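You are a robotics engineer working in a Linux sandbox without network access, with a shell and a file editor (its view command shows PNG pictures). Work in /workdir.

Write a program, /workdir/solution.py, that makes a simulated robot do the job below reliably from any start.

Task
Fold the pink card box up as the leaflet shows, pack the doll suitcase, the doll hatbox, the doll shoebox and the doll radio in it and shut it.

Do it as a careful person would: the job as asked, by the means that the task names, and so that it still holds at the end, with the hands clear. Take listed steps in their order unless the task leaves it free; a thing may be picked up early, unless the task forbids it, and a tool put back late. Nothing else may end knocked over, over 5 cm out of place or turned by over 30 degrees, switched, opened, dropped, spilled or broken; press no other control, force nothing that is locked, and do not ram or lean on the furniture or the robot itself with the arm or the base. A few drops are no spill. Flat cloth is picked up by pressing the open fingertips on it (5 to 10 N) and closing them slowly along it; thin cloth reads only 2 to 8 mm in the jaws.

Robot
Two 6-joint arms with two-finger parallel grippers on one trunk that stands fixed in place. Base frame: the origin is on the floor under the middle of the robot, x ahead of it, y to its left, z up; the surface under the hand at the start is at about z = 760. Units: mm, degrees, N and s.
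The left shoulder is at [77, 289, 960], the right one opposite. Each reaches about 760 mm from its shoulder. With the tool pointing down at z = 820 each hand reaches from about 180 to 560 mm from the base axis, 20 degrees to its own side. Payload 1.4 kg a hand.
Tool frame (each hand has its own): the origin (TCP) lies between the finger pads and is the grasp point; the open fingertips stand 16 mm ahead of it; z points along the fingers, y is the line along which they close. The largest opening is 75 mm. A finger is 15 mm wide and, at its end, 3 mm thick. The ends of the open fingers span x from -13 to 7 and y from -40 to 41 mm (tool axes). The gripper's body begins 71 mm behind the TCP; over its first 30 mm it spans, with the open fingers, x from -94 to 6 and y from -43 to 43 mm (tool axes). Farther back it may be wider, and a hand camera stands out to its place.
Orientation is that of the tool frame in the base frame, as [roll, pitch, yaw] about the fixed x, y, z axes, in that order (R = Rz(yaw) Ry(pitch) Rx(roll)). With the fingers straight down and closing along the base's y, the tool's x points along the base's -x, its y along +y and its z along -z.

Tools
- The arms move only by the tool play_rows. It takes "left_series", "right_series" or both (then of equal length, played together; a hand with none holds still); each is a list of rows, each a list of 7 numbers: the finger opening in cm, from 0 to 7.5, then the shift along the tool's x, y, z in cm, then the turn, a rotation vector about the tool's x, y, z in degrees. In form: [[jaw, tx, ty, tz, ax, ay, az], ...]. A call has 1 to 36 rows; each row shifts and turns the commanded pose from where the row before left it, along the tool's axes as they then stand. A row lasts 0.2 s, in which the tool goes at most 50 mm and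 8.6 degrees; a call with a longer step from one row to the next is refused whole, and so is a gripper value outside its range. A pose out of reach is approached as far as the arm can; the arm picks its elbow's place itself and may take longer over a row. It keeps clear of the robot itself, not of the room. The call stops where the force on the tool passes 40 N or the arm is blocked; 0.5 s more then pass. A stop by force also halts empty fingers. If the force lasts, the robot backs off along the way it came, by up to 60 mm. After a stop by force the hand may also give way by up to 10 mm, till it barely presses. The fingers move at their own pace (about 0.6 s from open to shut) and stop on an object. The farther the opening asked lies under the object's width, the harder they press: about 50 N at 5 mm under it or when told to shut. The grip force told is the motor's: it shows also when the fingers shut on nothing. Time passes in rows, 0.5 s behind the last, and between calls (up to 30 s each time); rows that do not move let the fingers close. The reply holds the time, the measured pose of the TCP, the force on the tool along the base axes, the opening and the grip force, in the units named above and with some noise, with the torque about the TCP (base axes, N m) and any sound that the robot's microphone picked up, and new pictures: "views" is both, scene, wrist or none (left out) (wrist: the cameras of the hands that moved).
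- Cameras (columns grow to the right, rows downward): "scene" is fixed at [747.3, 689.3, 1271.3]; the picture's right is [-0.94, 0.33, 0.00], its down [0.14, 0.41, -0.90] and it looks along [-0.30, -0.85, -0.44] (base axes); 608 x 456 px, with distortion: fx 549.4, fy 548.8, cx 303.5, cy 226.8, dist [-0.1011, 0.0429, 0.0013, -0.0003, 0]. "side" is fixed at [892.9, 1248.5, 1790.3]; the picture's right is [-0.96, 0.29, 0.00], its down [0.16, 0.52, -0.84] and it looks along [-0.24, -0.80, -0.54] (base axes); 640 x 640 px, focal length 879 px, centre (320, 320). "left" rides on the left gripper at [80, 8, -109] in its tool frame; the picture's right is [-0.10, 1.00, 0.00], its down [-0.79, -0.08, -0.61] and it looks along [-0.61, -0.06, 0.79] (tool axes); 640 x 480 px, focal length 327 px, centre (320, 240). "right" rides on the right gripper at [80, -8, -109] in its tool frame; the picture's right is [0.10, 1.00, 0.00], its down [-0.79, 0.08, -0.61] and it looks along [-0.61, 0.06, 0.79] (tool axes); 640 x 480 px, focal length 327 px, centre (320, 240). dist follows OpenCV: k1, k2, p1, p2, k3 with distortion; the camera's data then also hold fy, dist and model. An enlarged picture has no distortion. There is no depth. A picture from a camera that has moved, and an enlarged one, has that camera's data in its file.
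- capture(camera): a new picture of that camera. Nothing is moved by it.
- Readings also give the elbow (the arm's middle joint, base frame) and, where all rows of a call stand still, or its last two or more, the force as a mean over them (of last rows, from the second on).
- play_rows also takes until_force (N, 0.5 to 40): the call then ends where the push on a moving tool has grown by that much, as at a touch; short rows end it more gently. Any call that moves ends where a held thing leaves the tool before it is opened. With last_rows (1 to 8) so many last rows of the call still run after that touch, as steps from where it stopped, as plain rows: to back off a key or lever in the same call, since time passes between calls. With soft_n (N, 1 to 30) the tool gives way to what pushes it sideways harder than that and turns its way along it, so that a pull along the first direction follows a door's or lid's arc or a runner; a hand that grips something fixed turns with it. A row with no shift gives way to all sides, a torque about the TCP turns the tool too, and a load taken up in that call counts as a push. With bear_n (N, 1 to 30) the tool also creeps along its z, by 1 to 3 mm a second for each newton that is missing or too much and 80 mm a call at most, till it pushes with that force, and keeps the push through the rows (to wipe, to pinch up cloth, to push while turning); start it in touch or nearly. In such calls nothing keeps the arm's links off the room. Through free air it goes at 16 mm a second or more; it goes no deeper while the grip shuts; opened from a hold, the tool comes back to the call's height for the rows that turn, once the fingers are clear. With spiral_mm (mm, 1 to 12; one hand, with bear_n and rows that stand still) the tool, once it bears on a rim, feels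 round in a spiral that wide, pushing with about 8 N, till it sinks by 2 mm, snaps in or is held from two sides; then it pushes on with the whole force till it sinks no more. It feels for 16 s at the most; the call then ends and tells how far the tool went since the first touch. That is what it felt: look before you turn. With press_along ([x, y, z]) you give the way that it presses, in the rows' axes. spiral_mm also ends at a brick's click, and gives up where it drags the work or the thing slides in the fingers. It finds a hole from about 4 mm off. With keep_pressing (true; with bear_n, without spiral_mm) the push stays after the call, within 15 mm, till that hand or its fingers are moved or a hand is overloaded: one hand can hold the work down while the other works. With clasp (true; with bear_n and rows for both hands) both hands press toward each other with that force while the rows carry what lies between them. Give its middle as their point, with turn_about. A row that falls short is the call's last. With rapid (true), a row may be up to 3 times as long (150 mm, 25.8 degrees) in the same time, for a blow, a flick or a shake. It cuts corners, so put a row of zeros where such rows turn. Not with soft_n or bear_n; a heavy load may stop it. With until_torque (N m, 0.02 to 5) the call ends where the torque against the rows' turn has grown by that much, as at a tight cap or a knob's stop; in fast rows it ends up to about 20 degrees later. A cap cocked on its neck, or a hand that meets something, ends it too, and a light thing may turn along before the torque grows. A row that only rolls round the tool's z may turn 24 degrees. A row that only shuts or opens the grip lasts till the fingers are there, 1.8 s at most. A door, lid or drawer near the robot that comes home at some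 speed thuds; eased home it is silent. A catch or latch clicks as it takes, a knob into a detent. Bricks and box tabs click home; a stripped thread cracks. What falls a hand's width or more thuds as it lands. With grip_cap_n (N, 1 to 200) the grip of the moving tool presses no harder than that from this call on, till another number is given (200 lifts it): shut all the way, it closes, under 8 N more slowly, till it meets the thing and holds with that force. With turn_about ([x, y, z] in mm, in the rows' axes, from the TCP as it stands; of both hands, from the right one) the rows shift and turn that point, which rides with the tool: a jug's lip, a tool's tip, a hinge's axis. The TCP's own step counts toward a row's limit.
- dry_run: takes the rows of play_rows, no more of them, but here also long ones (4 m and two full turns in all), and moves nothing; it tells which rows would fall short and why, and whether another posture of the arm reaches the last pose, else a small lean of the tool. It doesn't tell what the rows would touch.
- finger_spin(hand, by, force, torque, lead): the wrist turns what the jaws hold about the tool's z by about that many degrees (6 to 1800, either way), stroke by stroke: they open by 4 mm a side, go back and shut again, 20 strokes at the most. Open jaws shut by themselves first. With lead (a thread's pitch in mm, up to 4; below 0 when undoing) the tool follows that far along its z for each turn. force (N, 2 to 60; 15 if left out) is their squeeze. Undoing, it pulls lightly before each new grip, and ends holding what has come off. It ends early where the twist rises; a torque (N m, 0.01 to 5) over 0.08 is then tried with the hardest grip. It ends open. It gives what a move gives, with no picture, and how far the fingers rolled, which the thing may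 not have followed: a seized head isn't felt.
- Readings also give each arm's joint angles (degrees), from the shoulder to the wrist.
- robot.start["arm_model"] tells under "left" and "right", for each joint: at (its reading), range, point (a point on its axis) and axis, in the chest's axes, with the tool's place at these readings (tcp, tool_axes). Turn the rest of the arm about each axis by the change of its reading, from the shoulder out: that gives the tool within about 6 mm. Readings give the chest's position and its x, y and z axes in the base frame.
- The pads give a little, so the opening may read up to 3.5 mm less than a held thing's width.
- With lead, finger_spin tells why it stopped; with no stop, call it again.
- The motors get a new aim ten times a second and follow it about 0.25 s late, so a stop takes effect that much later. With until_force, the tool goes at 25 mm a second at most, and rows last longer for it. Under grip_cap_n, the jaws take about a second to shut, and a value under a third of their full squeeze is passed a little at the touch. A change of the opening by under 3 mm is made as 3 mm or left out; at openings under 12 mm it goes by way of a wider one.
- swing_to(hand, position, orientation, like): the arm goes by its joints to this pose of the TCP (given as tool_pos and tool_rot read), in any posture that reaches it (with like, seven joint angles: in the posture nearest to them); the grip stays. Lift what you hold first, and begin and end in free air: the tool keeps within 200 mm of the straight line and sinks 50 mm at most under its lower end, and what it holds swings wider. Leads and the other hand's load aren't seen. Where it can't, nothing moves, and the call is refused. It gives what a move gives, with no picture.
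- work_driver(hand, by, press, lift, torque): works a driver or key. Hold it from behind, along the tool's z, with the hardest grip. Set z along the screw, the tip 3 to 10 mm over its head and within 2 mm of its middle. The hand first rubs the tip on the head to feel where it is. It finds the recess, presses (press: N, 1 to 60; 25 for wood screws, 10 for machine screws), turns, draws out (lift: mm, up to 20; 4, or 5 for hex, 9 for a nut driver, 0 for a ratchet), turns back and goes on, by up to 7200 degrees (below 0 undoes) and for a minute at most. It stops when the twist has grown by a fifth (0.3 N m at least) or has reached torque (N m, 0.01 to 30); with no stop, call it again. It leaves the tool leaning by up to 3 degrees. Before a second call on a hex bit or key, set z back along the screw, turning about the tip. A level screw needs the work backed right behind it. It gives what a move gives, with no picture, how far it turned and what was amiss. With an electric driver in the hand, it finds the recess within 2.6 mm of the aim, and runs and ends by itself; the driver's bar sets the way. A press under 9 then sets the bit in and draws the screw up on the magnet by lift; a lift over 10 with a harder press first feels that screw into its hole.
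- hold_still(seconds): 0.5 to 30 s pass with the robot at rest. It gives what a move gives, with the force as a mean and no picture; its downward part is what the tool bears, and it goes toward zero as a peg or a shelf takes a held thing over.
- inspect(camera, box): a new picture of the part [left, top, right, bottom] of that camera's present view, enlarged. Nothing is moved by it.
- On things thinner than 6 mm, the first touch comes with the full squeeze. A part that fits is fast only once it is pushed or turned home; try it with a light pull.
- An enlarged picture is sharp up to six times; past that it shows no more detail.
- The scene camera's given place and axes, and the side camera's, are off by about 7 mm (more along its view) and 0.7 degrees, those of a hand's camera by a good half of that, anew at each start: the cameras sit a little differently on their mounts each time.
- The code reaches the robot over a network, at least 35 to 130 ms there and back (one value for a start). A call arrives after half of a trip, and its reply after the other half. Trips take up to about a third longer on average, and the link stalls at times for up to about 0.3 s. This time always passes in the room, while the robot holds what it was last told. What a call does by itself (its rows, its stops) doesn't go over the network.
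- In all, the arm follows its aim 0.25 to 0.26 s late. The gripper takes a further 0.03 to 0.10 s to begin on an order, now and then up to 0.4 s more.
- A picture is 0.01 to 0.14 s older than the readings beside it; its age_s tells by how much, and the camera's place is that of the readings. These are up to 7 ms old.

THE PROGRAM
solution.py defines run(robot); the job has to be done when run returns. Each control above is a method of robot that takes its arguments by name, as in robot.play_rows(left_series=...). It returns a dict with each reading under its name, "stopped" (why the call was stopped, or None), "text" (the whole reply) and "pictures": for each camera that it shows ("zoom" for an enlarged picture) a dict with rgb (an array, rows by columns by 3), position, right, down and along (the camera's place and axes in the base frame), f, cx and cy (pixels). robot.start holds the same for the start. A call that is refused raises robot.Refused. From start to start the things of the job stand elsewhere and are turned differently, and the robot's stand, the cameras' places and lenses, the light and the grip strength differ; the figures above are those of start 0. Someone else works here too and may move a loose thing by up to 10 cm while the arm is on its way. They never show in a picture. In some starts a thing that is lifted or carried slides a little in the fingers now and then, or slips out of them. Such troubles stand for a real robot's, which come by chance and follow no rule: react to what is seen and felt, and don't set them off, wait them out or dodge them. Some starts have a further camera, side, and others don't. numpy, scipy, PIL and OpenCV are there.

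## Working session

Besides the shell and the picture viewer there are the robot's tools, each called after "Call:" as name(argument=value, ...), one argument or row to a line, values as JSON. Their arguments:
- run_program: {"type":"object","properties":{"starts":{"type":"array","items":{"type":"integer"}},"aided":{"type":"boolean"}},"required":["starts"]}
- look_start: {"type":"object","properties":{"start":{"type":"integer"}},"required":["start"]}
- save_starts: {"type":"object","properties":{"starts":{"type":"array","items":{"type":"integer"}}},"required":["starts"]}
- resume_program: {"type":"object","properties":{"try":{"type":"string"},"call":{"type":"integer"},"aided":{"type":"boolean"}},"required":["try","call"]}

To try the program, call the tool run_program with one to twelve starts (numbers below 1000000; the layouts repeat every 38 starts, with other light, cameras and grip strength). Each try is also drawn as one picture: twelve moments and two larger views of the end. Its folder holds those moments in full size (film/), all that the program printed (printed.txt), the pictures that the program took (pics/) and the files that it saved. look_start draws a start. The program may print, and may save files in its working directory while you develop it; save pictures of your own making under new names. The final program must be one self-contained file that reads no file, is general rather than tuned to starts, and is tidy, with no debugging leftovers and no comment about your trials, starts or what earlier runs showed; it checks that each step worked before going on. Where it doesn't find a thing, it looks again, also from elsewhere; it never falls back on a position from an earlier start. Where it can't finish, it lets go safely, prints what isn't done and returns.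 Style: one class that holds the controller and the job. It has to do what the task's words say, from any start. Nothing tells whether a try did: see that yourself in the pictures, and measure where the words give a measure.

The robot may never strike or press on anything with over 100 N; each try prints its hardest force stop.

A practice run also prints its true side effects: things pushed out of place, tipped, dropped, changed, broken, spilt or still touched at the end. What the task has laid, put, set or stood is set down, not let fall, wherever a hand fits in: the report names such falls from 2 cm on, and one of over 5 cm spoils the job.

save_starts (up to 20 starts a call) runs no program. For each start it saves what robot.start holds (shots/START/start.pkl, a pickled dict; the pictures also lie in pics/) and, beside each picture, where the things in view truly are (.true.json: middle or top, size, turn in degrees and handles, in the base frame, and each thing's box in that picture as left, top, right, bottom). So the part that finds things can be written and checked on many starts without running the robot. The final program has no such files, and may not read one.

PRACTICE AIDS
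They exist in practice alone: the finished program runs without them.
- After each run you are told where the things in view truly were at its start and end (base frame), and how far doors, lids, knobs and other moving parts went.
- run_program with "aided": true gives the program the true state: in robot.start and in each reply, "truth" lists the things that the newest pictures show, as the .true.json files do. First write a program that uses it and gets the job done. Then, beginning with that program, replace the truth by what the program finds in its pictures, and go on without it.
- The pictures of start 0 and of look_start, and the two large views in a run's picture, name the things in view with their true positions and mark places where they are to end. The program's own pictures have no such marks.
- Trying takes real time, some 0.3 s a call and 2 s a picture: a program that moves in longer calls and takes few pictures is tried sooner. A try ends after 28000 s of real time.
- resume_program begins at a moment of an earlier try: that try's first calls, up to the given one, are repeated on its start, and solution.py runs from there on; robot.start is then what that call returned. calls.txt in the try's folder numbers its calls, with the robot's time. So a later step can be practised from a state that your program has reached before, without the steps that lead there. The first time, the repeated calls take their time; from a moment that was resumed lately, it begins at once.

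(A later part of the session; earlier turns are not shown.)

```bash
cd /workdir/src; sed -n 233,257p c_job.py; echo ......; sed -n 470,715p c_job.py
```

```text
            self.follow(hand, spot - axes @ tip, axes, forces=max(share * move.squash, 8) * (cos(slant) * Z - sin(slant) * move.out), tip=tip)
            if angle > 168:
                break

    def fold_flat(self, moves, _):
        """Pushes a panel that is ajar up and over, and lets it come back."""
        hand, move = self.arrange(moves)
        force, tip = TORQUE / move.length, move.tips[6]
        self.follow(hand, move.places[1] - [0 * Z, Z], move.axes[1], forces=[0 * Z, -Z], tip=tip, step=6)
        inward = force * np.interp(move.angles, [15, 45, 80, 135], [2.1, 1.8, 1.1, 1])
        upward = force * np.interp(move.angles, [0, 15, 40, 90, 135], [0, .45, .4, 0, -1.3])
        forces, rest = np.outer(upward, Z) - np.outer(inward, move.out), self.angle(move.name)
        if rest > 30:
            forces *= np.clip((move.angles - rest) / (.6 * rest + 30), .1, 1)[:, None]
        if move.squash:
            self.follow(hand, move.places[2:11], jaws=move.jaws[2:11], forces=forces[:9], tip=tip, step=3)
            with suppress(Stopped):
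                self.squash(hand, move)
        else:
            self.follow(hand, move.places[2:6], jaws=move.jaws[2:6], forces=forces[:4], tip=tip, step=3)
            self.lead(hand, move.places[6:], .7 * forces[4:], tip, move.jaws[6:])
        clear = move.places[8] + move.back * move.out
        self.follow(hand, [*move.places[:7:-1], clear, clear + 30 * Z], move.axes[1], tip=tip, step=7)
        self.look(**{move.name: 90 if move.squash else 55})

......
        lean = atan2(-above @ direction, above[..., 2]).min(1)
        good = (lean > least) & (above[..., 2].min(1) > 0)
        return axes[good], tips[good], lean[good], -.08 * abs(lean[good] - best) - .06 * acos(-axes[good, 2, 2])

    def back_moves(self, top=88):
        """Moves that lift the lid by a wing."""
        shapes = [self.shape(back=a, lid=6) for a in np.linspace(self.angle('back'), top, 7)[1:]]
        return [self.grip(name, shapes, 50, pivot=True, region=MIDDLE, press=-16 * Z) for name in ('wingL', 'wingR')]

    def break_back(self, moves, _):
        """Lifts the lid and lets it come back, so that it stays ajar."""
        hand, move = self.arrange(moves)
        self.take(hand, move, 12)
        self.follow(hand, move.places[2:], move.axes[2:], forces=[1.7 * turns[NUMBER['lid']][:, 2] for turns, _ in move.shapes[2:]], step=7)
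        self.follow(hand, move.places[-2:3:-1], move.axes[-2:3:-1], step=8)
        self.let_go(hand)
        self.look(back=28, lid=2)

    def on_panel(self, name, y, gap=0., **creases):
        """A point over the middle of a panel's outer face, after changes of the creases."""
        turns, shifts = self.shape(**creases)
        return turns[NUMBER[name]] @ [0, y, -gap] + shifts[NUMBER[name]]

    def lid_move(self):
        """A move in which the shut fingertips go under the lid's end and lead it over."""
        axes, tips, lean, merit = self.prods(-Y, 5, 25, 9000)
        backs, rest = np.linspace(self.angle('back'), 88, 5), self.angle('lid')
        back, lid, inward = np.array([(backs[0], rest, 22)] * 3 + [(a, max(rest, 10), 24) for a in backs[1:]] +
                                     [(90, 27, 32), (90, 40, 45), (90, 52, 58), (90, 62, 70), (90, 90, 70)], float).T
        total = back + lid
        along, normal = np.c_[0 * back, cos(total), sin(total)], np.c_[0 * back, -sin(total), cos(total)]
        corner = 71.5 * Y + 1.5 * Z + 48 * np.c_[0 * back, cos(back), sin(back)] + 135.5 * along - 3.5 * normal
        corner[:2] += [(16 + 40 * max(cos(total[0] + self.angle('flap')), 0)) * Y + 15 * Z, 14 * Y]
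        slope = np.minimum(lean[:, None], 90 - total)
        shift = self.random.uniform(-25, 25, len(axes))
        places = corner - inward[:, None] * np.stack([0 * slope, sin(slope), cos(slope)], -1) + (np.outer(shift, X) - apply(axes, tips))[:, None]
        forces = (normal + np.outer(np.clip(total - 110, 0, 15) / -30, [1, 1, 1]) * along) * (TORQUE / (135 - inward))[:, None]
        return SimpleNamespace(places=places, axes=axes[:, None], tip=tips, jaws=0 * back, merit=merit - .04 * abs(shift),
                               shapes=[self.shape(back=a, lid=b) for a, b in zip(back, lid)], touch=('lid', 'flap'), skip=(),
                               region=RIM, press=3 * Y - 16 * Z, forces=forces, release=11, sequel=self.tuck_move())

    def tuck_move(self):
        """A move in which the upright fingers' face carries the flap's edge over the front wall."""
        axes, tips, lean, merit = (part[:2500] for part in self.prods(Y, 3, 10, 20000))
        rest = self.angle('flap')
        lid, flap = np.array([(62, rest)] * 3 + [(62, (2 * rest + 100) / 3), (63, (rest + 200) / 3), (65, 101)]).T
        shapes = [self.shape(back=89, lid=a, flap=b) for a, b in zip(lid, flap)]
        edges = np.array([self.on_panel('flap', 293.5, back=89, lid=a, flap=b) for a, b in zip(lid, flap)])
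        edges[:2] += [-26 * Y + 15 * Z, -12 * Y]
        shift = self.random.uniform(-30, 30, len(axes))
        places = edges + (np.outer(shift, X) + 12 * (np.outer(np.tan(np.radians(lean)), Y) - Z) - apply(axes, tips))[:, None]
        turns = np.array([turns[NUMBER['flap']] for turns, _ in shapes])
        forces = .8 * TORQUE / 40 * ((flap - rest) / (104 - rest))[:, None] * turns[:, :, 2] - 1.5 * turns[:, :, 1]
        return SimpleNamespace(places=places, axes=axes[:, None], tip=tips, jaws=0 * lid, shapes=shapes, forces=forces, lids=lid,
                               merit=merit - .04 * abs(shift) - .5 * np.maximum(lean - 16, 0), touch=('top', 'inner'), skip=('flap',))

    def shut_lid(self, moves, _):
        """One hand brings the lid over and presses on it. The other, which held the box until then, bends the
        flap in, so that it goes down behind the front wall. There it springs against the wall and holds the lid."""
        def on_lid(lid):
            return move.places[-2] + self.on_panel('lid', 185, back=90, lid=lid) - self.on_panel('lid', 185, back=90, lid=62)

        def pressing(lid, force):
            """The force on the lid that holds it against its crease and against a force on the flap's edge."""
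            normal = self.shape(back=90, lid=lid)[0][NUMBER['lid']][:, 2]
            push = normal * (.9 * TORQUE + 110 * force[2] + 15 * force[1]) / 65
            return push - max(force[1] + push[1], 0) * Y

        hand, move = self.arrange(moves)
        self.follow(hand, move.places[1], move.axes[1], tip=move.tip, step=8)
        self.follow(hand, move.places[2:-1], forces=move.forces[2:-1], tip=move.tip, step=6)
        self.x[CREASES] = self.angles(back=90, lid=61)
        quality, _ = self.update(self.snapshots(), [], ['lid'])
        if quality < .2 or self.angle('lid') < 48 or (move.places[-2] - self.tool(hand)[0]) @ unit(move.forces[-2]) > 20:
            self.follow(hand, move.places[-4::-1], tip=move.tip, step=6)
            raise Trouble("the lid doesn't go between the walls")
        hold, self.hold, self.x[CREASES] = self.hold, None, self.angles(lid=61)
        self.follow(hold.hand, hold.places[1] + [0 * Z, 8 * Z - 4 * Y, 25 * Z - 50 * Y], tip=hold.tip, step=7)
        other, tuck = self.arrange([self.tuck_move()], busy=hand)
        self.update(self.snapshots(), [], [])
        self.follow(other, tuck.places[1], tip=tuck.tip, step=6)
        offset = 0
        for place, force, lid in list(zip(tuck.places, tuck.forces, tuck.lids))[2:]:
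            self.follow(other, place + offset, forces=force, tip=tuck.tip)
            self.follow(hand, on_lid(lid), forces=pressing(lid, force), tip=move.tip)
            offset = self.lead(other, [place], [force], tuck.tip, offset=offset)
        force = force + 1.5 * Z
        self.follow(other, place + offset - 2 * Z, forces=force, tip=tuck.tip)
        lower = self.lead(hand, [on_lid(72), on_lid(80)], [pressing(72, force), pressing(80, force)], move.tip, along_force=True)
        self.follow(other, [self.stay(other) + 8 * Z - 6 * Y, place + 30 * Z - 30 * Y], tip=tuck.tip, step=6)
        self.lead(hand, [on_lid(91)], [pressing(91, 2 * Z)], move.tip, offset=lower / 2, along_force=True)
        self.follow(hand, [self.stay(hand), on_lid(90) + 50 * Z], tip=move.tip, step=6)
        self.look(back=88, lid=93, flap=88)
        self.bring({hand: (PARK, 75) for hand in SIDE})
        self.look(back=self.angle('back'), lid=self.angle('lid'))

    # ------------------------------------------------------------ packing

    def item_frame(self, name):
        """An item's axes and the middle of its foot, in the box frame."""
        (axes, origin), pose = self.box_frame(), self.items[name]
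        return about(Z, pose[2] - self.x[2]), (np.r_[pose[:2], TABLE + pose[3]] - origin) @ axes

    def put(self, name, foot, yaw):
        """Takes it that an item stands at a pose of the box frame."""
        self.items[name] = np.r_[in_room(self.x[None, BOX], foot[None])[0, 0, :2], yaw + self.x[2], foot[2]]

    def packed(self, name):
        axes, foot = self.item_frame(name)
        points = (item_outline(name) @ axes.T + foot)[:, :2]
        return abs(np.clip(points, *STOWAGE) - points).max() < 5

    def picks(self, name, steepest, count=4000):
        """Moves in which a hand takes an item from where it lies. Their grips are tool poses in the item's frame, once
        the fingers have turned it square."""
        (axes, foot), size, moves = self.item_frame(name), ITEMS[name][0], []
        for yaw, width, length in ((0, size[1], size[0]), (90, size[0], size[1])):
            yaws = self.random.uniform(0, 360, count) if name == 'hatbox' else yaw + self.random.choice([0., 180.], count)
            pitches = self.random.uniform(-steepest, steepest, count)
            rolls, skews = (self.random.uniform(-most, most, count) * self.random.random(count) for most in (11, max(steepest - 45, 0)))
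            tools = about(Z, yaws) @ about(Y, pitches) @ about(X, rolls) @ DOWN
            heights = 3.5 + abs(sin(rolls)) * (width / 2 + 12) - apply(tools, foremost(tools, -Z))[:, 2]
            grips, turns = apply(tools, [1, 0, -9]) * [1, 1, 0] + np.outer(heights, Z), axes @ about(Z, skews)
            places = apply(turns[:, None], np.stack([grips + 35 * (Z - tools[..., 2]), grips], 1)) + foot
            moves.append(SimpleNamespace(
                places=places, axes=(turns @ tools)[:, None].repeat(2, 1), jaws=[min(width + 30, 75)] * 2, shapes=[self.shape()] * 2,
                merit=-.08 * abs(pitches) - .2 * abs(rolls) - .15 * abs(skews) - max(width - 50, 0) / 3, touch=(), skip=(name, 'low things'),
                grip=grips, tool=tools, skew=skews, width=width))
        return moves

    def lays(self, name, steepest, feet, yaws, merit, count=1500, **more):
        """Moves that set an item down at one of some poses of the box frame, in a grip that can take it up."""
        moves = []
        for pick, hand in product(self.picks(name, steepest), SIDE):
            numbers, _, merits = self.options(hand, pick, 60)
            if len(numbers) and len(feet):
                which, pose = self.random.integers(len(numbers), size=count), self.random.integers(len(feet), size=count)
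                grips, tools, turns = pick.grip[numbers[which]], pick.tool[numbers[which]], about(Z, yaws[pose])
                places = (apply(turns, grips) + feet[pose])[:, None] + [68 * Z, 0 * Z]
                moves.append(varied(pick, places=places, axes=(turns @ tools)[:, None], jaws=[pick.width + 12] * 2, hands=[hand],
                                    merit=merits[which] + merit[pose], grip=grips, tool=tools, skew=pick.skew[numbers[which]],
                                    foot=feet[pose], yaw=yaws[pose], wide=pick.jaws[0], item=name, **more))
        return moves

    def fetch_moves(self, name, count=3000):
        """Moves that bring an item from afar to a bare place on the table, where it can be taken from above."""
        axes, origin = self.box_frame()
        bare = (self.table > 35) & (self.room_gaps(GROUND + 25 * Z) > 12)
        places, far = GROUND[bare], AFAR[bare]
        feet = (places - origin) @ axes
        room = np.linalg.norm(feet[:, None, :2] - card_points(self.shape())[::4, :2], axis=2).min(1)
        keep = self.random.choice(np.nonzero(room > 60)[0], count)
        merit = .1 * np.minimum(room, 90) - .04 * np.maximum(far - 520, 0) + .1 * np.minimum(self.table[cells(places[:, :2])], 60)
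        return self.lays(name, 78, feet[keep], self.random.uniform(0, 360, count), merit[keep], anywhere=True)

    def pack_moves(self, name, count=6000):
        """Moves that set an item down in a free corner of the box or, failing that, on one that is packed."""
        packed = [other for other in self.items if other != name and self.packed(other)]
        feet = np.c_[self.random.uniform(*STOWAGE + [[15], [-15]], (count, 2)), np.full(count, 3.5)]
        for k, other in enumerate(packed):
            feet[k:60:len(packed)] = self.item_frame(other)[1] + (ITEMS[other][0][2] + 1) * Z
        yaws = 90 * self.random.integers(4, size=count) + self.random.normal(0, 12 if name != 'hatbox' else 45, count)
        points, stacked = item_outline(name) @ about(Z, -yaws) + feet[:, None], feet[:, 2] > 10
        walls = np.minimum(points[..., :2] - STOWAGE[0], STOWAGE[1] - points[..., :2]).min(1)
        others = np.min([self.item_gap(other, in_room(self.x[None, BOX], points)[0]).min(1) for other in self.items if other != name], 0)
        good = (walls.min(1) > 0) & (others > np.where(stacked, 0, 5)) & (feet[:, 2] < 28)
        merit = .3 * np.minimum(others, 14) - (.4 - .1 * len(packed)) * abs(walls - 5).sum(1) - 14 * stacked
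        return self.lays(name, 45, feet[good], yaws[good], merit[good], touch=packed) or self.fetch_moves(name)

    def spot(self, name, hand):
        """Looks for an item near where it should be, and then everywhere."""
        picture = self.shoot(hand)
        self.study(picture)
        views = [self.view(picture)]
        if not any(self.fit_item(name, views, self.items[name], reach) for reach in (45, 130)):
            self.seek(name)
            raise Moved(f'the {name} was not in its place')

    def seek(self, name):
        pictures = []
        for count in (2, 4, 6):
            pictures += self.survey(count)
            if self.find_items([name], pictures):
                return
        raise GivenUp(f"the {name} isn't to be seen")

    def carry(self, moves, _):
        """Takes an item up and sets it down elsewhere."""
        hand, move, q, _ = self.choose(moves)
        name, pose = move.item, self.items[move.item]

        def pick():
            axes, foot = self.item_frame(name)
            axes = axes @ about(Z, move.skew)
            return np.array([move.grip + 35 * (Z - move.tool[:, 2]), move.grip]) @ axes.T + foot, axes @ move.tool

        def holding():
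            return abs(self.opening(hand) - move.width) < 9

        def set_down(places, axes):
            self.follow(hand, places, axes, step=6)
            self.clamp(hand, move.jaws[1])
            self.follow(hand, places[0], step=8)

        self.unpin()
        places, axes = pick()
        self.bring({hand: (self.joints(hand, places[0], axes)[0], move.wide), OTHER[hand]: (PARK, 75)})
        for _ in range(2):
            self.spot(name, hand)
            if (abs(self.items[name] - pose)[:3] > [20, 20, 15]).any():
                raise Moved(f'the {name} has moved')
            places, axes = pick()
            self.follow(hand, places[0], axes, step=6)
        offset = self.lead(hand, [.35 * places[0] + .65 * places[1]], [0 * Z], TIP)
        self.lead(hand, places[1:], [0 * Z], TIP, offset=offset)
        if self.tool(hand)[0][2] < places[1, 2] + 6:
            self.clamp(hand, 0, 14)
        if not holding():
            self.clamp(hand, min(self.opening(hand) + 8, 75))
            self.follow(hand, places[0], step=8)
            self.spot(name, hand)
            raise Trouble(f'the fingers missed the {name}')
        try:
            self.follow(hand, [places[1] + 20 * Z, places[0]], step=7)
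            self.bring({hand: (q[0], 0)}, margin=20)
            self.confirm()
            set_down(move.places, move.axes)
        except Trouble:
            if holding():
                places, axes = pick()
                self.bring({hand: (self.joints(hand, places[0], axes)[0], 0)}, margin=20)
                set_down(places, axes)
            else:
                self.fallen.add(name)
                self.withdraw()
                self.seek(name)
            raise
        self.fallen.discard(name)
        self.put(name, move.foot, move.yaw)
        self.spot(name, hand)

    # ------------------------------------------------------------ making room

    def wall_grips(self, shapes):
        """Moves in which a hand takes the box by a wall that stands, and goes with it through these shapes."""
        return [self.grip(name, shapes, 65) for name in ('sideL', 'sideR', 'front') if self.angle(name) > 70]
```

```bash
cd /workdir/src; sed -n 716,965p c_job.py
```

```text
    def within_reach(self, poses, moves, count=90):
        """For each hand and pose of the box, roughly how many variants of these moves it can do."""
        found = {hand: np.zeros(len(poses)) for hand in SIDE}
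        for move in moves:
            keep, axes = self.random.permutation(len(move.merit))[:8 * count], np.broadcast_to(move.axes, move.places.shape + (3,))
            keys = np.unique(np.linspace(1, len(move.jaws) - 1, 4).round().astype(int))
            for k in keys:
                balls = hand_balls(round(move.jaws[k]))
                centres = move.places[keep, k, None] + balls[:, :3] @ np.swapaxes(axes[keep, k], 1, 2)
                gaps = self.card_gaps(centres, balls[:, 3] + LOOSE[:len(balls)], move.shapes[k], move.skip)
                keep = keep[np.min([gap + 4.5 * (name in move.touch) for name, gap in gaps.items()], 0) > 1.5]
            places, axes = move.places[keep[:count]], axes[keep[:count]]
            for hand in getattr(move, 'hands', SIDE):
                pose, number = np.indices((len(poses), len(places))).reshape(2, -1)
                for k in keys:
                    turns = about(Z, poses[:, 2])[pose]
                    place, tool = apply(turns, places[number, k]) + np.c_[poses[pose, :2], 0 * pose + TABLE], turns @ axes[number, k]
                    good = inverse(hand, place, tool)[1] > 9
                    for *centre, radius in BULK:
                        good[good] = self.field[cells(place[good] + tool[good] @ centre)] > radius
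                    pose, number = pose[good], number[good]
                found[hand] += np.bincount(pose, np.exp(.25 * move.merit[keep[number]]), len(poses))
        return found

    def chances(self, poses, moves):
        """For each pose of the box, a rough chance that the arms can do one of these moves."""
        def chance(*moves, count=90):
            return {hand: found / (found + 1.5) for hand, found in self.within_reach(poses, moves, count).items()}

        def with_help(move):
            helps = [chance(*self.holds(move), count=50)] + [chance(move.sequel) for _ in range(hasattr(move, 'sequel'))]
            both = [able * np.prod([other[OTHER[hand]] for other in helps], 0) for hand, able in chance(move).items()]
            return np.max(both, 0) * self.card_clear(poses, move)

        if not moves or hasattr(moves[0], 'anywhere'):
            return np.ones(len(poses))
        return np.max([with_help(move) for move in moves] if hasattr(moves[0], 'region') else list(chance(*moves).values()), 0)

    def tilt(self):
        """With its front wall up, the box is slid on its front edge, so that the lid clears low things."""
        return 7 * (self.angle('front') > 70)

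    def ways(self):
        """A lattice of poses of the box, what it costs to slide it to each, and each one's room."""
        points, lifted = card_points(self.shape()), card_points(tilted(self.shape(), self.tilt()))
        middle = (points.max(0) + points.min(0)) / 2 * [1, 1, 0]
        steps = np.stack(np.meshgrid(np.arange(-16, 17) * 18., np.arange(-16, 17) * 18., np.arange(36) * 10., indexing='ij'), -1)
        poses = (self.x[BOX] + steps).reshape(-1, 3)
        poses[:, :2] += (about(Z, self.x[2]) @ middle - about(Z, poses[:, 2]) @ middle)[:, :2]
        origin = np.ravel_multi_index((16, 16, 0), steps.shape[:3])
        room, near = np.full(len(poses), -1.), np.arange(len(poses))
        hits = (self.room_gaps(in_room(self.x[None, BOX], lifted)) == 0).sum()
        for every in (23, 5, 1):
            near = near[(self.field[cells(in_room(poses[near], lifted[::every]))] == 0).sum(1) <= hits]
        gaps = self.room_gaps(in_room(poses[near], lifted))
        near, gaps = near[(gaps == 0).sum(1) <= hits], gaps[(gaps == 0).sum(1) <= hits]
        feet = in_room(poses[near], np.c_[PANELS['base'][3] * .8, np.zeros(4)])
        room[near] = np.minimum(gaps.min(1) - (gaps == 0).sum(1), self.table[cells(feet[..., :2])].min(1))
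        grips = sum(self.within_reach(poses[near], self.wall_grips([]), 40).values())
        toll = np.full(len(poses), np.inf)
        toll[near] = (np.maximum(22 - room[near], 0) / 5) ** 3 + 12 / (grips + .01)
        toll, cost = toll.reshape(steps.shape[:3]), np.full(steps.shape[:3], np.inf)
        cost.flat[origin], strides = 0, np.linalg.norm(np.indices((3, 3, 3)) - 1, axis=0)
        for _ in range(45):
            cost = np.minimum(cost, ndimage.grey_erosion(cost, structure=-strides, mode='wrap') + toll)
        return poses, cost

    def make_room(self, groups):
        """Slides the box to a pose in which a step of the first group can be done, and as many later steps as may be."""
        self.unpin()
        poses, cost = self.ways()
        near = np.nonzero((cost.ravel() < 900) & (cost.ravel() > 0))[0]
        points = in_room(poses[near], card_points(self.shape()))
        room = np.minimum(self.room_gaps(points).min(1), self.table[cells(points[..., :2])].min(1) + 15)
        merit, chance, job = np.minimum(room, 30) / 15 - cost.flat[near] / 60, np.minimum(room / 8, 1), self.supposing()
        for group in groups:
            keep = np.argsort(-merit - 6 * chance)[:1200]
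            near, merit, chance = near[keep], merit[keep], chance[keep]
            if chance.max(initial=0) < .05:
                break
            for rank, row in enumerate(-np.sort([-job.chances(poses[near], step.moves(job)) for step in group], 0)):
                chance = chance * row
                merit = merit + chance + (np.log(chance + 1e-9) if group is groups[0] and rank == 0 else 0)
            job = job.supposing(**{name: angle for step in group for name, angle in step.after.items()})
        best = 0, None
        for _ in range(min(10, len(near))):
            node = near[merit.argmax()]
            best = max(best, (self.supposing(poses[node]).steps_in_reach(groups), node), key=lambda pair: pair[0])
            if best[0] >= min(sum(map(len, groups)), (chance > .3).sum() * 99 + len(groups[0])):
                break
            merit -= 3 * np.exp(-(((poses[near] - poses[node]) / [40, 40, 15]) ** 2).sum(1))
        if not best[0]:
            raise Trouble('the box has no place where the arms reach it')
        self.slide(poses[self.way_back(cost, best[1])])

    def steps_in_reach(self, groups):
        """How many steps can be done in a row where the box stands."""
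        job, count = self, 0
        for group in groups:
            able = [job.can(step) for step in group]
            count += sum(able)
            if not all(able):
                break
            job = job.supposing(**{name: angle for step in group for name, angle in step.after.items()})
        return count

    def can(self, step):
        try:
            return bool(self.choose(step.moves(self)))
        except OutOfReach:
            return False

    @staticmethod
    def way_back(cost, node):
        """The lattice's poses on the cheapest way to one of them."""
        way, moves = [node], np.indices((3, 3, 3)).reshape(3, -1) - 1
        while cost.flat[way[0]] > 0:
            around = np.ravel_multi_index(np.array(np.unravel_index(way[0], cost.shape))[:, None] + moves, cost.shape, mode='wrap')
            way.insert(0, around[np.where(around == way[0], np.inf, cost.flat[around] + np.linalg.norm(moves, axis=0)).argmin()])
        return way[1:]

    def shift_box(self, pose):
        """Takes it that the box has come to a pose, with the items in it."""
        frames = {name: self.item_frame(name) for name in self.items if self.packed(name)}
        self.x[BOX] = pose
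        for name, (axes, foot) in frames.items():
            self.put(name, foot, atan2(axes[1, 0], axes[0, 0]))

    def slide(self, poses):
        """Slides the box through poses on the table, as far as one grip goes at a time."""
        while len(poses):
            (axes, origin), frames = self.box_frame(), self.shape()
            steps = [(np.eye(3), 0 * Z)] + [(axes.T @ new, (place - origin) @ axes) for new, place in map(self.box_frame, poses)]

            def grips(count):
                shapes = [(step, tilted(frames, self.tilt())) for step in steps[:count + 1]] + [(steps[count], frames)]
                return self.wall_grips([(swing @ turns, shifts @ swing.T + shift) for (swing, shift), (turns, shifts) in shapes])

            reached = [np.cumprod(self.joints(hand, move.places[:500], move.axes[:500])[1] > 9, 1).sum(1) - 3
                       for move in grips(len(poses)) for hand in SIDE]
            for count in range(np.clip(np.sort(np.ravel(reached))[-15], 1, len(poses)), 0, -1):
                try:
                    hand, move = self.arrange(grips(count))
                    break
                except OutOfReach:
                    continue
            else:
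                raise Trouble('no hand can slide the box on')
            self.take(hand, move)
            self.follow(hand, move.places[2:], move.axes[2:], step=8)
            self.shift_box(poses[count - 1])
            poses = poses[count:]
            self.let_go(hand)
            self.doubt(BOX, [8, 8, 3])
            self.look()

    # ------------------------------------------------------------ the job

    def steps(self):
        """The job, in groups of steps. The steps of a group may be taken in any order, unless one needs another."""
        def task(name, done, moves, action, needs=None, **after):
            return SimpleNamespace(name=name, done=done, moves=moves, action=action, needs=needs, after=after, tries=0, passed=False)

        def fold(name, least, rest, moves, action, title='', **more):
            def done():
                step.passed = self.angle(name) >= (.75 * least if step.passed else least)
                return step.passed

            step = task(name + title, done, lambda job: moves(job, step.tries), action, name + ' ajar' if not title else None, **{name: rest}, **more)
            return step

        def ajar(name):
            return fold(name, 4.5, 10, lambda job, tries: job.ajar_moves(name, tries), self.set_ajar, ' ajar')

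        def pack(name):
            return task(name, lambda: self.packed(name) and name not in self.fallen, lambda job: job.pack_moves(name), self.carry)

        sides = [fold(name, 76, 90, lambda job, _, name=name: [job.edge_stroke(name, 176, 32)], self.fold_flat) for name in ('sideL', 'sideR')]
        ears = [fold(name, 78, 90, lambda job, _, name=name: [job.ear_move(name)], self.fold_ear) for name in ('rearL', 'rearR', 'earL', 'earR')]
        roll = task('front wall', lambda: self.clicks > 1 and self.angle('front') > 75, lambda job: [job.tab_move() if job.angle('front') > 80 else job.roll_move()],
                    self.roll_front, 'front ajar', front=90, top=81, inner=99)
        wings = [fold(name, 86, 95, lambda job, _, name=name: [job.edge_stroke(name, 176, 15, 8)], self.fold_flat) for name in ('wingL', 'wingR')]
        flap = fold('flap', 42, 55, lambda job, tries: [job.edge_stroke('flap', 108 + 8 * tries)], self.fold_flat)
        back = fold('back', 14, 28, lambda job, _: job.back_moves(), self.break_back, lid=2)
        lid = task('lid', lambda: self.angle('back') + self.angle('lid') > 173, lambda job: [job.lid_move()], self.shut_lid, back=90, lid=90)
        return [sides + [ajar('sideL'), ajar('sideR')], ears, [ajar('front'), roll],
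                wings + [flap, ajar('wingL'), ajar('wingR'), ajar('flap')], [back], [pack(name) for name in ITEMS], [lid]]

    def advance(self, groups):
        """Takes a step of the first group, or moves the box so that one can be taken."""
        for step in 3 * sorted(groups[0], key=lambda step: step.tries):
            if step.tries == 5:
                raise GivenUp(f'the {step.name} did not come right')
            with suppress(OutOfReach):
                self.trace('STEP', step.name)
                self.unsure = list(step.after)
                step.action(step.moves(self), step.tries)
                step.tries += 1
                if step.done():
                    self.failed = {hand: [] for hand in SIDE}
                return
        self.unsure = []
        self.make_room(groups)

    def withdraw(self):
        """Lets go and lifts the hands off the work."""
        hold, self.hold = self.hold, None
        for hand in sorted(SIDE, key=lambda hand: bool(hold) and hand == hold.hand):
            if self.tool(hand)[0][2] < 90 or self.clearance(hand, self.reading(hand), self.opening(hand), skip=('arm',)) < 3:
                with suppress(Stopped):
                    self.follow(hand, self.stay(hand))
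                    place, axes = self.tool(hand)
                    if self.opening(hand) > 2:
                        self.clamp(hand, min(self.opening(hand) + 18, 75))
                    self.follow(hand, [place + 12 * (Z - axes[:, 2]), place + 60 * Z - 25 * axes[:, 2]], step=7)

    def work(self):
        """Takes the steps until all are done. One that has come undone is taken again."""
        def to_do():
            left = [[step for step in group if not step.done()] for group in groups]
            names = [step.name for group in left for step in group]
            return [part for group in left for later in (False, True) if (part := [step for step in group if (step.needs in names) == later])]

        groups, troubles, upset = [], 0, False
        try:
            self.look_around()
            groups = self.steps()
            for _ in range(90):
                try:
                    if upset:
                        self.withdraw()
                        self.look(**{name: self.angle(name) for name in self.unsure})
                        upset = False
                    if not to_do():
                        break
                    self.advance(to_do())
                except Trouble as trouble:
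                    print(trouble)
                    troubles, upset = troubles + (.3 if isinstance(trouble, Moved) else 1), True
                    if troubles > 10:
                        raise GivenUp('too much goes wrong') from trouble
        except (GivenUp, Trouble) as trouble:
            print(trouble)
            self.withdraw()
        with suppress(Trouble):
            self.unpin()
            self.bring({hand: (PARK, 75) for hand in SIDE})
        left = [step.name for group in to_do() for step in group] if groups else ['everything']
        print('not done: ' + ', '.join(left) if left else 'the box is folded, packed and shut')
```

```bash
cd /workdir/src; sed -n 1,415p b_core.py
```

```text
# The estimate: the box's x, y and yaw; its creases; for each arm the joint offsets, the camera's mount and the
# foot's place; each fixed camera's error; and the play of the joints in the newest picture.
BOX, CREASES = np.arange(3), np.arange(3, 18)
ARM = {'left': np.arange(18, 35), 'right': np.arange(35, 52)}
FIXED = {'scene': np.arange(52, 58), 'side': np.arange(58, 64)}
PLAY = np.arange(64, 70)
PARK = np.array([-10, -22, 92, 75, 90, 0.])
PLAY_SPREAD = np.array([.12, .06, .06, .1, .1, .1])


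class GivenUp(Exception):
    """The job can't be finished."""


class Trouble(Exception):
    """A step can't be done."""


class OutOfReach(Trouble):
    """A step can't be done where the box stands."""


class Stopped(Trouble):
    """A move was stopped on its way."""


class Moved(Trouble):
    """A thing isn't where a step was planned for."""


class BoxJob:
    def __init__(self, robot):
        self.robot, self.reply = robot, robot.start
        self.random = np.random.default_rng(0)
        self.x = np.zeros(70)
        spread = np.r_[15, 15, 2, [.2] * 15, ([2] * 6 + [4, 4, 9] + [.5] * 3 + [5, 5, 3, .2, .2]) * 2,
                       [7, 7, 12, .7, .7, .7] * 2, PLAY_SPREAD]
        self.P = np.diag(spread ** 2)
        self.aim = {hand: forward(hand, self.reading(hand)) for hand in SIDE}
        self.goal = {hand: self.reading(hand) for hand in SIDE}
        self.jaw = {hand: 75.0 for hand in SIDE}
        self.drag = {hand: np.array([.25, .55, .5, .38, .38, .35]) for hand in SIDE}
        self.force = {hand: np.zeros(3) for hand in SIDE}
        self.failed, self.unsure, self.bent = {hand: [] for hand in SIDE}, [], set()
        self.field, self.table, self.hold = distance_field(np.where(AFAR > 310, 300, 0)), None, None
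        self.items, self.white, self.fixed, self.fallen, self.clicks = {}, {}, {}, set(), 0

    # ------------------------------------------------------------ where things are

    def reading(self, hand):
        return np.array(self.reply[hand + '_joint angles'], float)[[0, 1, 3, 4, 5, 6]]

    def opening(self, hand):
        return float(self.reply[hand + '_grip_width'])

    def angle(self, name):
        return self.x[CREASES[NUMBER[name]]]

    def angles(self, **changes):
        angles = self.x[CREASES]
        for name, angle in changes.items():
            angles[NUMBER[name]] = angle
        return angles

    def shape(self, anchor='base', **changes):
        """The panels' frames after these changes of the creases, if one panel stays where it is."""
        (turns, shifts), (old_turns, old_shifts) = panel_frames(self.angles(**changes)), panel_frames(self.angles())
        k = NUMBER[anchor]
        back = old_turns[k] @ turns[k].T
        return back @ turns, (shifts - shifts[k]) @ back.T + old_shifts[k]

    def supposing(self, pose=None, **creases):
        """A stand-in for planning, in which the box has another pose or shape."""
        job = copy(self)
        job.x, job.P, job.items, job.hold = self.x.copy(), self.P.copy(), dict(self.items), None
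        job.x[CREASES] = self.angles(**creases)
        job.shift_box(self.x[BOX] if pose is None else pose)
        return job

    def box_frame(self, x=None):
        x = self.x if x is None else x
        return about(Z, x[2]), np.array([x[0], x[1], TABLE])

    def arm_frame(self, hand, x=None):
        """Turn and shift from the frame in which an arm's joints are reckoned to the box frame."""
        x = self.x if x is None else x
        axes, origin = self.box_frame(x)
        error = x[ARM[hand]]
        tilt = turn([*error[15:], 0])
        return axes.T @ tilt, axes.T @ (arm_foot(hand) - tilt @ arm_foot(hand) + error[12:15] - origin)

    def tool(self, hand, q=None, x=None):
        """The tool's true place and axes in the box frame, at these joint readings."""
        x = self.x if x is None else x
        axes, shift = self.arm_frame(hand, x)
        place, tool = forward(hand, (self.reading(hand) if q is None else q) + x[ARM[hand][:6]])
        return place @ axes.T + shift, axes @ tool

    def point(self, hand, tip):
        """Where a point of the tool is, in the box frame."""
        place, axes = self.tool(hand)
        return place + axes @ tip

    def joints(self, hand, place, tool):
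        """The joint readings that put the tool at poses of the box frame, and the room left in reach."""
        axes, shift = self.arm_frame(hand)
        q, room = inverse(hand, (place - shift) @ axes, axes.T @ tool)
        q = q - self.x[ARM[hand][:6]]
        return q, np.minimum(room, joint_room(q))

    def mount(self, hand, x):
        axes, place = MOUNT[hand]
        return axes @ turn(x[ARM[hand][9:12]]), place + axes @ x[ARM[hand][6:9]]

    def camera(self, picture, x):
        """A picture's camera in the box frame."""
        name = picture['name']
        if name in SIDE:
            place, tool = self.tool(name, picture['joints'][name] + x[PLAY], x)
            axes, offset = self.mount(name, x)
            return tool @ axes, place + tool @ offset
        (axes, place), (box, origin) = picture['told'], self.box_frame(x)
        return box.T @ axes @ turn(x[FIXED[name][3:]]), box.T @ (place + axes @ x[FIXED[name][:3]] - origin)

    def arm_balls(self, hand, q, opening):
        """Centres (box frame) and radii of the balls that outline an arm."""
        axes, shift = self.arm_frame(hand)
        place, tool, points, directions = chain(hand, q + self.x[ARM[hand][:6]])
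        balls, (links, radii) = hand_balls(round(opening)), link_balls(points, directions, SIDE[hand])
        centres = np.concatenate([place[..., None, :] + balls[:, :3] @ np.swapaxes(tool, -1, -2), links], -2)
        return centres @ axes.T + shift, np.r_[balls[:, 3], radii]

    # ------------------------------------------------------------ seeing

    def shoot(self, name, box=None):
        if box is None:
            return self.develop(name, self.robot.capture(camera=name)['pictures'][name])
        return self.develop(name, self.robot.inspect(camera=name, box=[int(v) for v in box])['pictures']['zoom'])

    def develop(self, name, picture):
        image = cv2.GaussianBlur(picture['rgb'].astype(np.float32), (0, 0), .6)
        if name not in self.white:
            self.white[name] = white_of(image)
        return dict(picture, name=name, image=np.float32(image / self.white[name]), told=told_camera(picture),
                    joints={hand: self.reading(hand) for hand in SIDE},
                    openings={hand: self.opening(hand) for hand in SIDE})

    def arm_mask(self, picture, x):
        """The pixels that the arms may cover."""
        axes, eye = self.camera(picture, x)
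        mask = np.zeros(picture['rgb'].shape[:2], np.uint8)
        for hand in SIDE:
            q, opening = picture['joints'][hand], picture['openings'][hand]
            place, tool = self.tool(hand, q, x)
            own = hand == picture['name']
            for side in (1, -1):
                seen = (finger_points(side, opening) @ tool.T + place - eye) @ axes
                for piece in np.concatenate([seen[:-1], seen[1:]], 1):
                    if piece[:, 2].min() > 10:
                        cv2.fillConvexPoly(mask, cv2.convexHull(np.int32(project(picture, piece))), 1)
            centres, radii = self.arm_balls(hand, q, opening)
            for centre, radius in zip((centres - eye) @ axes, radii):
                if radius > 0 and centre[2] > 2 * radius and not (own and radius > 15):
                    cv2.circle(mask, np.int32(project(picture, centre)).tolist(),
                               int(1.3 * radius * picture['f'] / centre[2]), 1, -1)
        return cv2.dilate(mask, np.ones((9, 9), np.uint8))

    def view(self, picture):
        """A picture with its camera in the base frame, the pixels that the arms leave free and those of the card."""
        (axes, eye), (box, origin) = self.camera(picture, self.x), self.box_frame()
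        view = SimpleNamespace(picture=picture, image=picture['image'], axes=box @ axes, eye=origin + box @ eye,
                               free=self.arm_mask(picture, self.x) == 0)
        return varied(view, card=grown(silhouette(view, card_points(self.shape()) @ box.T + origin, CARD[:, 0]), 3))

    def card_cover(self, views, pose, angles):
        return cover(views, in_room(np.array([pose]), card_points(panel_frames(angles)))[0], CARD[:, 0])

    def find_box(self, pictures):
        """Finds the box anywhere on the table. Gives its likeliest pose, the likeliest that is turned the other
        way round, and the area of card that bears them out."""
        views = [self.view(picture) for picture in pictures]
        masks = [card_colour(view.image) for view in views]
        votes = ndimage.gaussian_filter(matches(views, masks) ** 2, 12)
        spot, angles = GROUND[np.unravel_index(votes.argmax(), votes.shape)], self.angles()
        views = [weighed(view, 2 * mask - 1, spot, 4) for view, mask in zip(views, masks)]
        starts = [np.r_[(spot - about(Z, yaw) @ card_points(self.shape()).mean(0))[:2], yaw] for yaw in range(0, 360, 30)]
        fits = [climb(lambda pose: self.card_cover(views, pose, angles), start, [24, 24, 12], 1) for start in starts]
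        fits = sorted((climb(lambda pose: self.card_cover(views, pose, angles), pose, [6, 6, 3], 2) for _, pose in fits),
                      key=lambda fit: -fit[0])
        area, best = fits[0]
        return [best] + [pose for _, pose in fits if cos(pose[2] - best[2]) < 0][:1], area

    def settle(self, poses, pictures):
        """Studies pictures with the box near each of some poses in turn, and keeps the estimate that fits them best,
        if it fits several of each hand's."""
        trials = []
        for job in map(self.supposing, poses):
            job.forget(BOX, [15, 15, 2])
            order = sorted(pictures, key=lambda picture: (picture['name'] in FIXED, job.card_shown(picture)), reverse=True)
            scores = [job.study(picture, 3) for picture in order]
            scores = [score or job.study(picture, 3) for score, picture in zip(scores, order)]
            trials.append((sum(scores), job, [picture['name'] for score, picture in zip(scores, order) if score > 60]))
        self.trace('settle', [(round(a), j.x[BOX], ''.join(n[0] for n in names)) for a, j, names in trials])
        _, job, fitted = max(trials, key=lambda trial: trial[0])
        if min(map(fitted.count, SIDE)) < 3:
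            return False
        self.x, self.P = job.x, job.P
        return True

    def find_items(self, names, pictures):
        """Finds items by their colours and sizes, and tells whether all are there. Things that lie together are preferred."""
        views, scores = [self.view(picture) for picture in pictures], {}
        for name in names:
            votes = matches(views, [grown(tint(view.image, ITEMS[name][1], view.card), 3, -3) > 0 for view in views])
            scores[name] = ndimage.gaussian_filter(votes, 2) - 2 * ndimage.gaussian_filter(votes, 9)
        company = sum(grown(score.clip(0), 28) for score in scores.values())
        company *= self.table is None or self.field[..., 5] > 0
        spots = {name: GROUND[np.unravel_index((score * company).argmax(), score.shape)] for name, score in scores.items()}
        return all([self.fit_item(name, views, np.r_[spot[:2], 0, 4]) for name, spot in spots.items()])

    def screened(self, view, place):
        """The pixels of a view that show panels nearer than a place of the base frame."""
        (turns, shifts), (axes, origin) = self.shape(), self.box_frame()
        sides = ((((np.array([view.eye, place]) - origin) @ axes)[:, None] - shifts) * turns[:, :, 2]).sum(-1)
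        nearer = (sides.prod(0) < 0)[CARD[:, 0].astype(int)]
        return silhouette(view, in_room(self.x[None, BOX], card_points((turns, shifts))[nearer])[0], CARD[nearer, 0])

    def fit_item(self, name, views, pose, reach=45):
        """Fits an item to its colour and to the edges of its top near a pose, and tells whether it is there."""
        middle, shown = np.r_[pose[:2], TABLE + pose[3] + 9], []
        around = middle + reach * np.array([[cos(a), sin(a), z] for a in range(0, 360, 30) for z in (-.3, .3)])
        for view in views:
            strength = grown(tint(view.image, ITEMS[name][1], view.card) * silhouette(view, around, 0 * around[:, 0]), -1, 1)
            coloured = strength > .55 * grown(strength, -1).max()
            blobs = cv2.findContours(np.uint8(grown(coloured, 6)), cv2.RETR_EXTERNAL, cv2.CHAIN_APPROX_SIMPLE)[0]
            if blobs:
                coloured &= cv2.fillPoly(0 * np.uint8(coloured), [max(blobs, key=cv2.contourArea)], 1) > 0
                filled = cv2.fillConvexPoly(0 * np.uint8(coloured), cv2.convexHull(np.int32(np.argwhere(coloured)[:, ::-1])), 1)
                view = varied(view, free=view.free & ~self.screened(view, middle))
                light = np.log(view.image + 25)
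                edges = np.minimum(np.linalg.norm(grown(light, 1) - grown(light, -1), axis=2), .2) * view.free
                edges = cv2.GaussianBlur(edges, (0, 0), view.picture['f'] / np.linalg.norm(view.eye - middle))
                shown.append(varied(weighed(view, 1.4 * filled - .4, middle, 1), edges=edges))
        if max((view.weights.clip(0).sum() for view in shown), default=0) < 400:
            return False

        def score(place):
            points = item_points(name, np.r_[place, pose[3]])
            return cover(shown, points, 0 * points[:, 0]) - 3 * np.linalg.norm(place[:2] - pose[:2]) - 150 * abs(sin(place[2] - pose[2])) + \
                sum(5000 * sample(view.edges, project(view.picture, (points[None, 1::2] - view.eye) @ view.axes)).mean() for view in shown)

        start = max((np.r_[pose[:2] + step, 0] for step in product(np.arange(25 - reach, reach - 24, 10), repeat=2)), key=score)
        _, place = max((climb(score, start + yaw * Z, [8, 8, 16], 3) for yaw in pose[2] + np.arange(-45, 91, 45)), key=lambda fit: fit[0])
        self.items[name] = np.r_[place[:2], pose[2] + (name != 'hatbox') * ((place[2] - pose[2] + 90) % 180 - 90), pose[3]]
        return True

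    def map_room(self, pictures):
        """Finds the bare table top around the flat blank, and how high the things on it may reach."""
        views, blank = [self.view(picture) for picture in pictures], in_room(self.x[None, BOX], card_points(self.shape()))[0]
        layers, marks = [], []
        for view in views:
            light = np.log(cv2.GaussianBlur(view.image, (0, 0), .8) + 25)
            card = grown(view.card * card_colour(view.image), 4)
            busy = (np.linalg.norm(grown(light, 1) - grown(light, -1), axis=2) > .13) | (np.ptp(light, axis=2) > .22)
            layers.append(np.dstack([view.free, view.free * grown(busy & view.free & (card == 0), 9, -9, 2)]))
            grey = light.mean(2)
            wires = grown(grey - cv2.medianBlur(cv2.medianBlur(grey, 5), 5), 2)
            mark = lookup(view, np.dstack([view.free, grown(grey, 2) - grown(grey, -2), wires]), GROUND + 2 * Z)
            mark = np.ma.array(mark, mask=np.repeat(mark[..., :1] < .99, 3, 2))
            marks.append(mark - np.percentile(mark.compressed().reshape(-1, 3), 30, axis=0))
        heights, solid = 0, True
        for z in range(0, 280, 10):
            count = cv2.GaussianBlur(sum(lookup(view, layer, GROUND + z * Z) for view, layer in zip(views, layers)), (0, 0), 1)
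            solid = solid & (count[..., 1] > .7 * count[..., 0] - .3)
            heights = np.where(solid, 1.1 * z + 22, heights)
        card = np.zeros(heights.shape)
        card[cells(blank[:, :2])] = 1
        card = grown(card, 4, -4)
        heights = grown(heights * (card == 0), 4, -4) * grown(heights > 0, 4, -6, 2) * (card == 0)
        items = np.min([np.linalg.norm(GROUND[..., :2] - pose[:2], axis=-1) for pose in self.items.values()], 0)
        self.field = distance_field(np.min([heights, 12 + 4 * np.maximum(items - 80, 0), np.where(AFAR > 310, 330, 70)], 0))
        _, edges, wires = np.moveaxis(np.ma.median(np.ma.array(marks), 0).filled(1), -1, 0)
        marked = (grown(ndimage.gaussian_filter(edges, .7) > .02, -1, 1) > 0) | (edges > .07) | (ndimage.gaussian_filter(wires, .7) > .005)
        patches = ndimage.label(grown(~marked & (grown(card, 3) == 0), -2, 2))[0]
        beside = in_room(self.x[None, BOX], np.array([(x, y, 0) for x in (-180, 180) for y in range(-40, 260, 10)], float))[0]
        bare = np.isin(patches, patches[cells(beside[:, :2])]) & (patches > 0)
        self.table = inside((bare | (grown(card, 5) > 0)) & (heights == 0))

    def edge_marks(self, picture, x, reach, mask):
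        """Finds the card's cut edges near where the estimate x puts them."""
        *found, seen = edge_pixels(picture, *self.camera(picture, x), panel_frames(x[CREASES]), EDGES, mask == 0)
        if not seen.any():
            return None
        k, (flat, at, along, across) = EDGES[seen, 0].astype(int), (part[seen] for part in found)
        steps = np.arange(-reach - 4, reach + 4.01, .5)
        grid = at[:, None] + steps[:, None] * across[:, None]
        colour = sum(sample(picture['image'], grid + j * along[:, None]) for j in (-1, 0, 1)) / 3
        pink = colour[..., 0] - colour[..., 1]
        fall, inside = pink[:, 6:-10] - pink[:, 10:-6], pink[:, 2:-14]
        good = (inside > .14 * colour[:, 2:-14, 0]) & (inside > 14) & \
               (np.minimum(pink[:, 11:-5], pink[:, 13:-3]) < .72 * inside) & (sample(mask, grid)[:, 12:-4] == 0)
        score = np.where(good, fall / np.maximum(inside, 1), 0)
        peak = (score >= np.roll(score, 1, 1)) & (score > np.roll(score, -1, 1)) & (score > .16)
        peak[:, [0, -1]] = False
        weight = np.where(peak, np.minimum(score, .4) * np.exp(-.5 * (steps[8:-8] / (.8 * reach)) ** 2), 0)
        found, best = weight.max(1) > 0, np.clip(weight.argmax(1), 1, fall.shape[1] - 2)
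        a, b, c = (fall[np.arange(len(k)), best + j] for j in (-1, 0, 1))
        offset = steps[8:-8][best] + .5 * np.clip(.5 * (a - c) / np.minimum(a - 2 * b + c, -1e-6), -1, 1)
        return dict(panel=k[found], flat=flat[found], across=across[found], sought=k,
                    pixel=(at + offset[:, None] * across)[found])

    def edge_misses(self, picture, x, marks):
        """How far the estimate x misses the marks, in pixels, and how that changes with x."""
        axes, eye = self.camera(picture, x)
        turns, shifts = panel_frames(x[CREASES])
        k = marks['panel']
        points = apply(turns[k], marks['flat']) + shifts[k]

        def miss(p):
            return ((project(picture, (p - eye) @ axes) - marks['pixel']) * marks['across']).sum(1)

        misses = miss(points)
        slope = np.stack([miss(points + .01 * e) - misses for e in (X, Y, Z)], 1) / .01
        by_camera = -np.c_[slope, np.radians(np.cross(points - eye, slope))]
        name = picture['name']
        free = np.r_[BOX, ARM[name], PLAY] if name in SIDE else np.r_[BOX, FIXED[name]]
        J = np.zeros((len(k), len(x)))
        for i in free:
            moved_axes, moved_eye = self.camera(picture, x + .01 * (np.arange(len(x)) == i))
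            change = moved_axes @ axes.T
            J[:, i] = by_camera @ np.r_[moved_eye - eye, np.degrees(change[[2, 0, 1], [1, 2, 0]])] / .01
        for j, (_, point, axis, *_) in enumerate(PANELS.values()):
            swing = np.cross(turns[j] @ axis, points - turns[j] @ point - shifts[j])
            J[:, CREASES[j]] = np.radians((slope * swing).sum(1)) * CARRIED[k, j]
        return misses, J

    def fit(self, picture, x, reaches, mask):
        """Fits the estimate to a picture, beginning at x. Gives a score, the estimate, its information and the marks."""
        known = np.linalg.inv(self.P)
        for reach in reaches:
            marks = self.edge_marks(picture, x, reach, mask)
            if marks is None or len(marks['panel']) < 8:
                return -np.inf, x, known, None
            misses, J = self.edge_misses(picture, x, marks)
            for scale in np.maximum(.6, reach / np.array([3, 5, 7, 9])):
                weight = .25 / (1 + (misses / scale) ** 2) ** 2 / scale ** 2
                information = known + J.T * weight @ J
                step = -np.linalg.solve(information, J.T @ (weight * misses) + known @ (x - self.x))
                x, misses = x + step, misses + J @ step
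        marks['misses'] = misses
        return np.exp(-misses ** 2).sum() - (x - self.x) @ known @ (x - self.x), x, information, marks

    def guesses(self, picture, mask, count):
        """Those of many draws from the estimate's spread that put the card's edges nearest to a picture's."""
        turns, shifts = frames = self.shape()
        flat, _, _, across, seen = edge_pixels(picture, *self.camera(picture, self.x), frames, EDGES, mask == 0)
        k, edges = EDGES[seen, 0].astype(int), card_edges(picture['image'], 6) * (mask == 0)
        points = apply(turns[k], flat[seen]) + shifts[k]
        draws = self.random.multivariate_normal(self.x, 1.5 * self.P, 400)
        axes, eyes = map(np.array, zip(*(self.camera(picture, x) for x in draws)))
        scores = edge_strength(edges, project(picture, (points - eyes[:, None]) @ axes), across[seen]).sum(1)
        return list(draws[np.argsort(-scores)[:count]])

    def study(self, picture, guesses=0):
        """Takes a picture's edges into the estimate if enough of them fit, and tells how many did."""
        self.forget(PLAY, PLAY_SPREAD)
        self.x[PLAY] = 0
        mask = self.arm_mask(picture, self.x)
        starts = [self.x] + (self.guesses(picture, mask, guesses) if guesses else [])
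        reaches = (16, 10, 6, 3, 3) if guesses else (10, 6, 3, 3)
        score, x, information, marks = max((self.fit(picture, x, reaches, mask) for x in starts), key=lambda fit: fit[0])
        if marks is None or score < (.52 if guesses else LEASTF) * len(marks['sought']):
            return 0
        self.shift_box(x[BOX])
        self.x, self.P = x, np.linalg.inv(information)
        return score

    def study_fingers(self, hand, pictures):
        """The open fingertips, which stay dark in all of a hand's own pictures, tell where its camera sits."""
        pictures = [picture for picture in pictures if picture['name'] == hand]
        bright = np.sort([picture['rgb'].max(2) for picture in pictures], 0)[-2]
        for side in (1, -1):
            def pixel(x):
                axes, place = self.mount(hand, x)
                return project(pictures[0], ([7, side * (pictures[0]['openings'][hand] / 2 + 1.3), 13.2] - place) @ axes)

            tip = fingertip(bright, pixel(0 * self.x) + [0, 4])
            if tip is not None:
                self.measure(lambda x: pixel(x) - tip, ARM[hand][6:12], .5)

    def measure(self, miss, free, spread):
        """Takes a measurement into the estimate, unless it is too unlikely."""
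        misses = np.atleast_1d(miss(self.x))
        J = np.zeros((len(misses), len(self.x)))
        for i in free:
            J[:, i] = (miss(self.x + .01 * (np.arange(len(self.x)) == i)) - misses) / .01
        expected = J @ self.P @ J.T + spread ** 2 * np.eye(len(misses))
        if misses @ np.linalg.solve(expected, misses) > 12 + 2 * len(misses):
            return False
        gain = self.P @ J.T @ np.linalg.inv(expected)
        self.x, self.P = self.x - gain @ misses, self.P - gain @ expected @ gain.T
        return True

    def forget(self, which, spread):
        self.P[which], self.P[:, which] = 0, 0
        self.P[which, which] = np.square(spread)

    def doubt(self, which, spread):
        self.P[which, which] += np.square(spread)

    # ------------------------------------------------------------ keeping clear

    def card_gaps(self, centres, radii, frames, skip):
```

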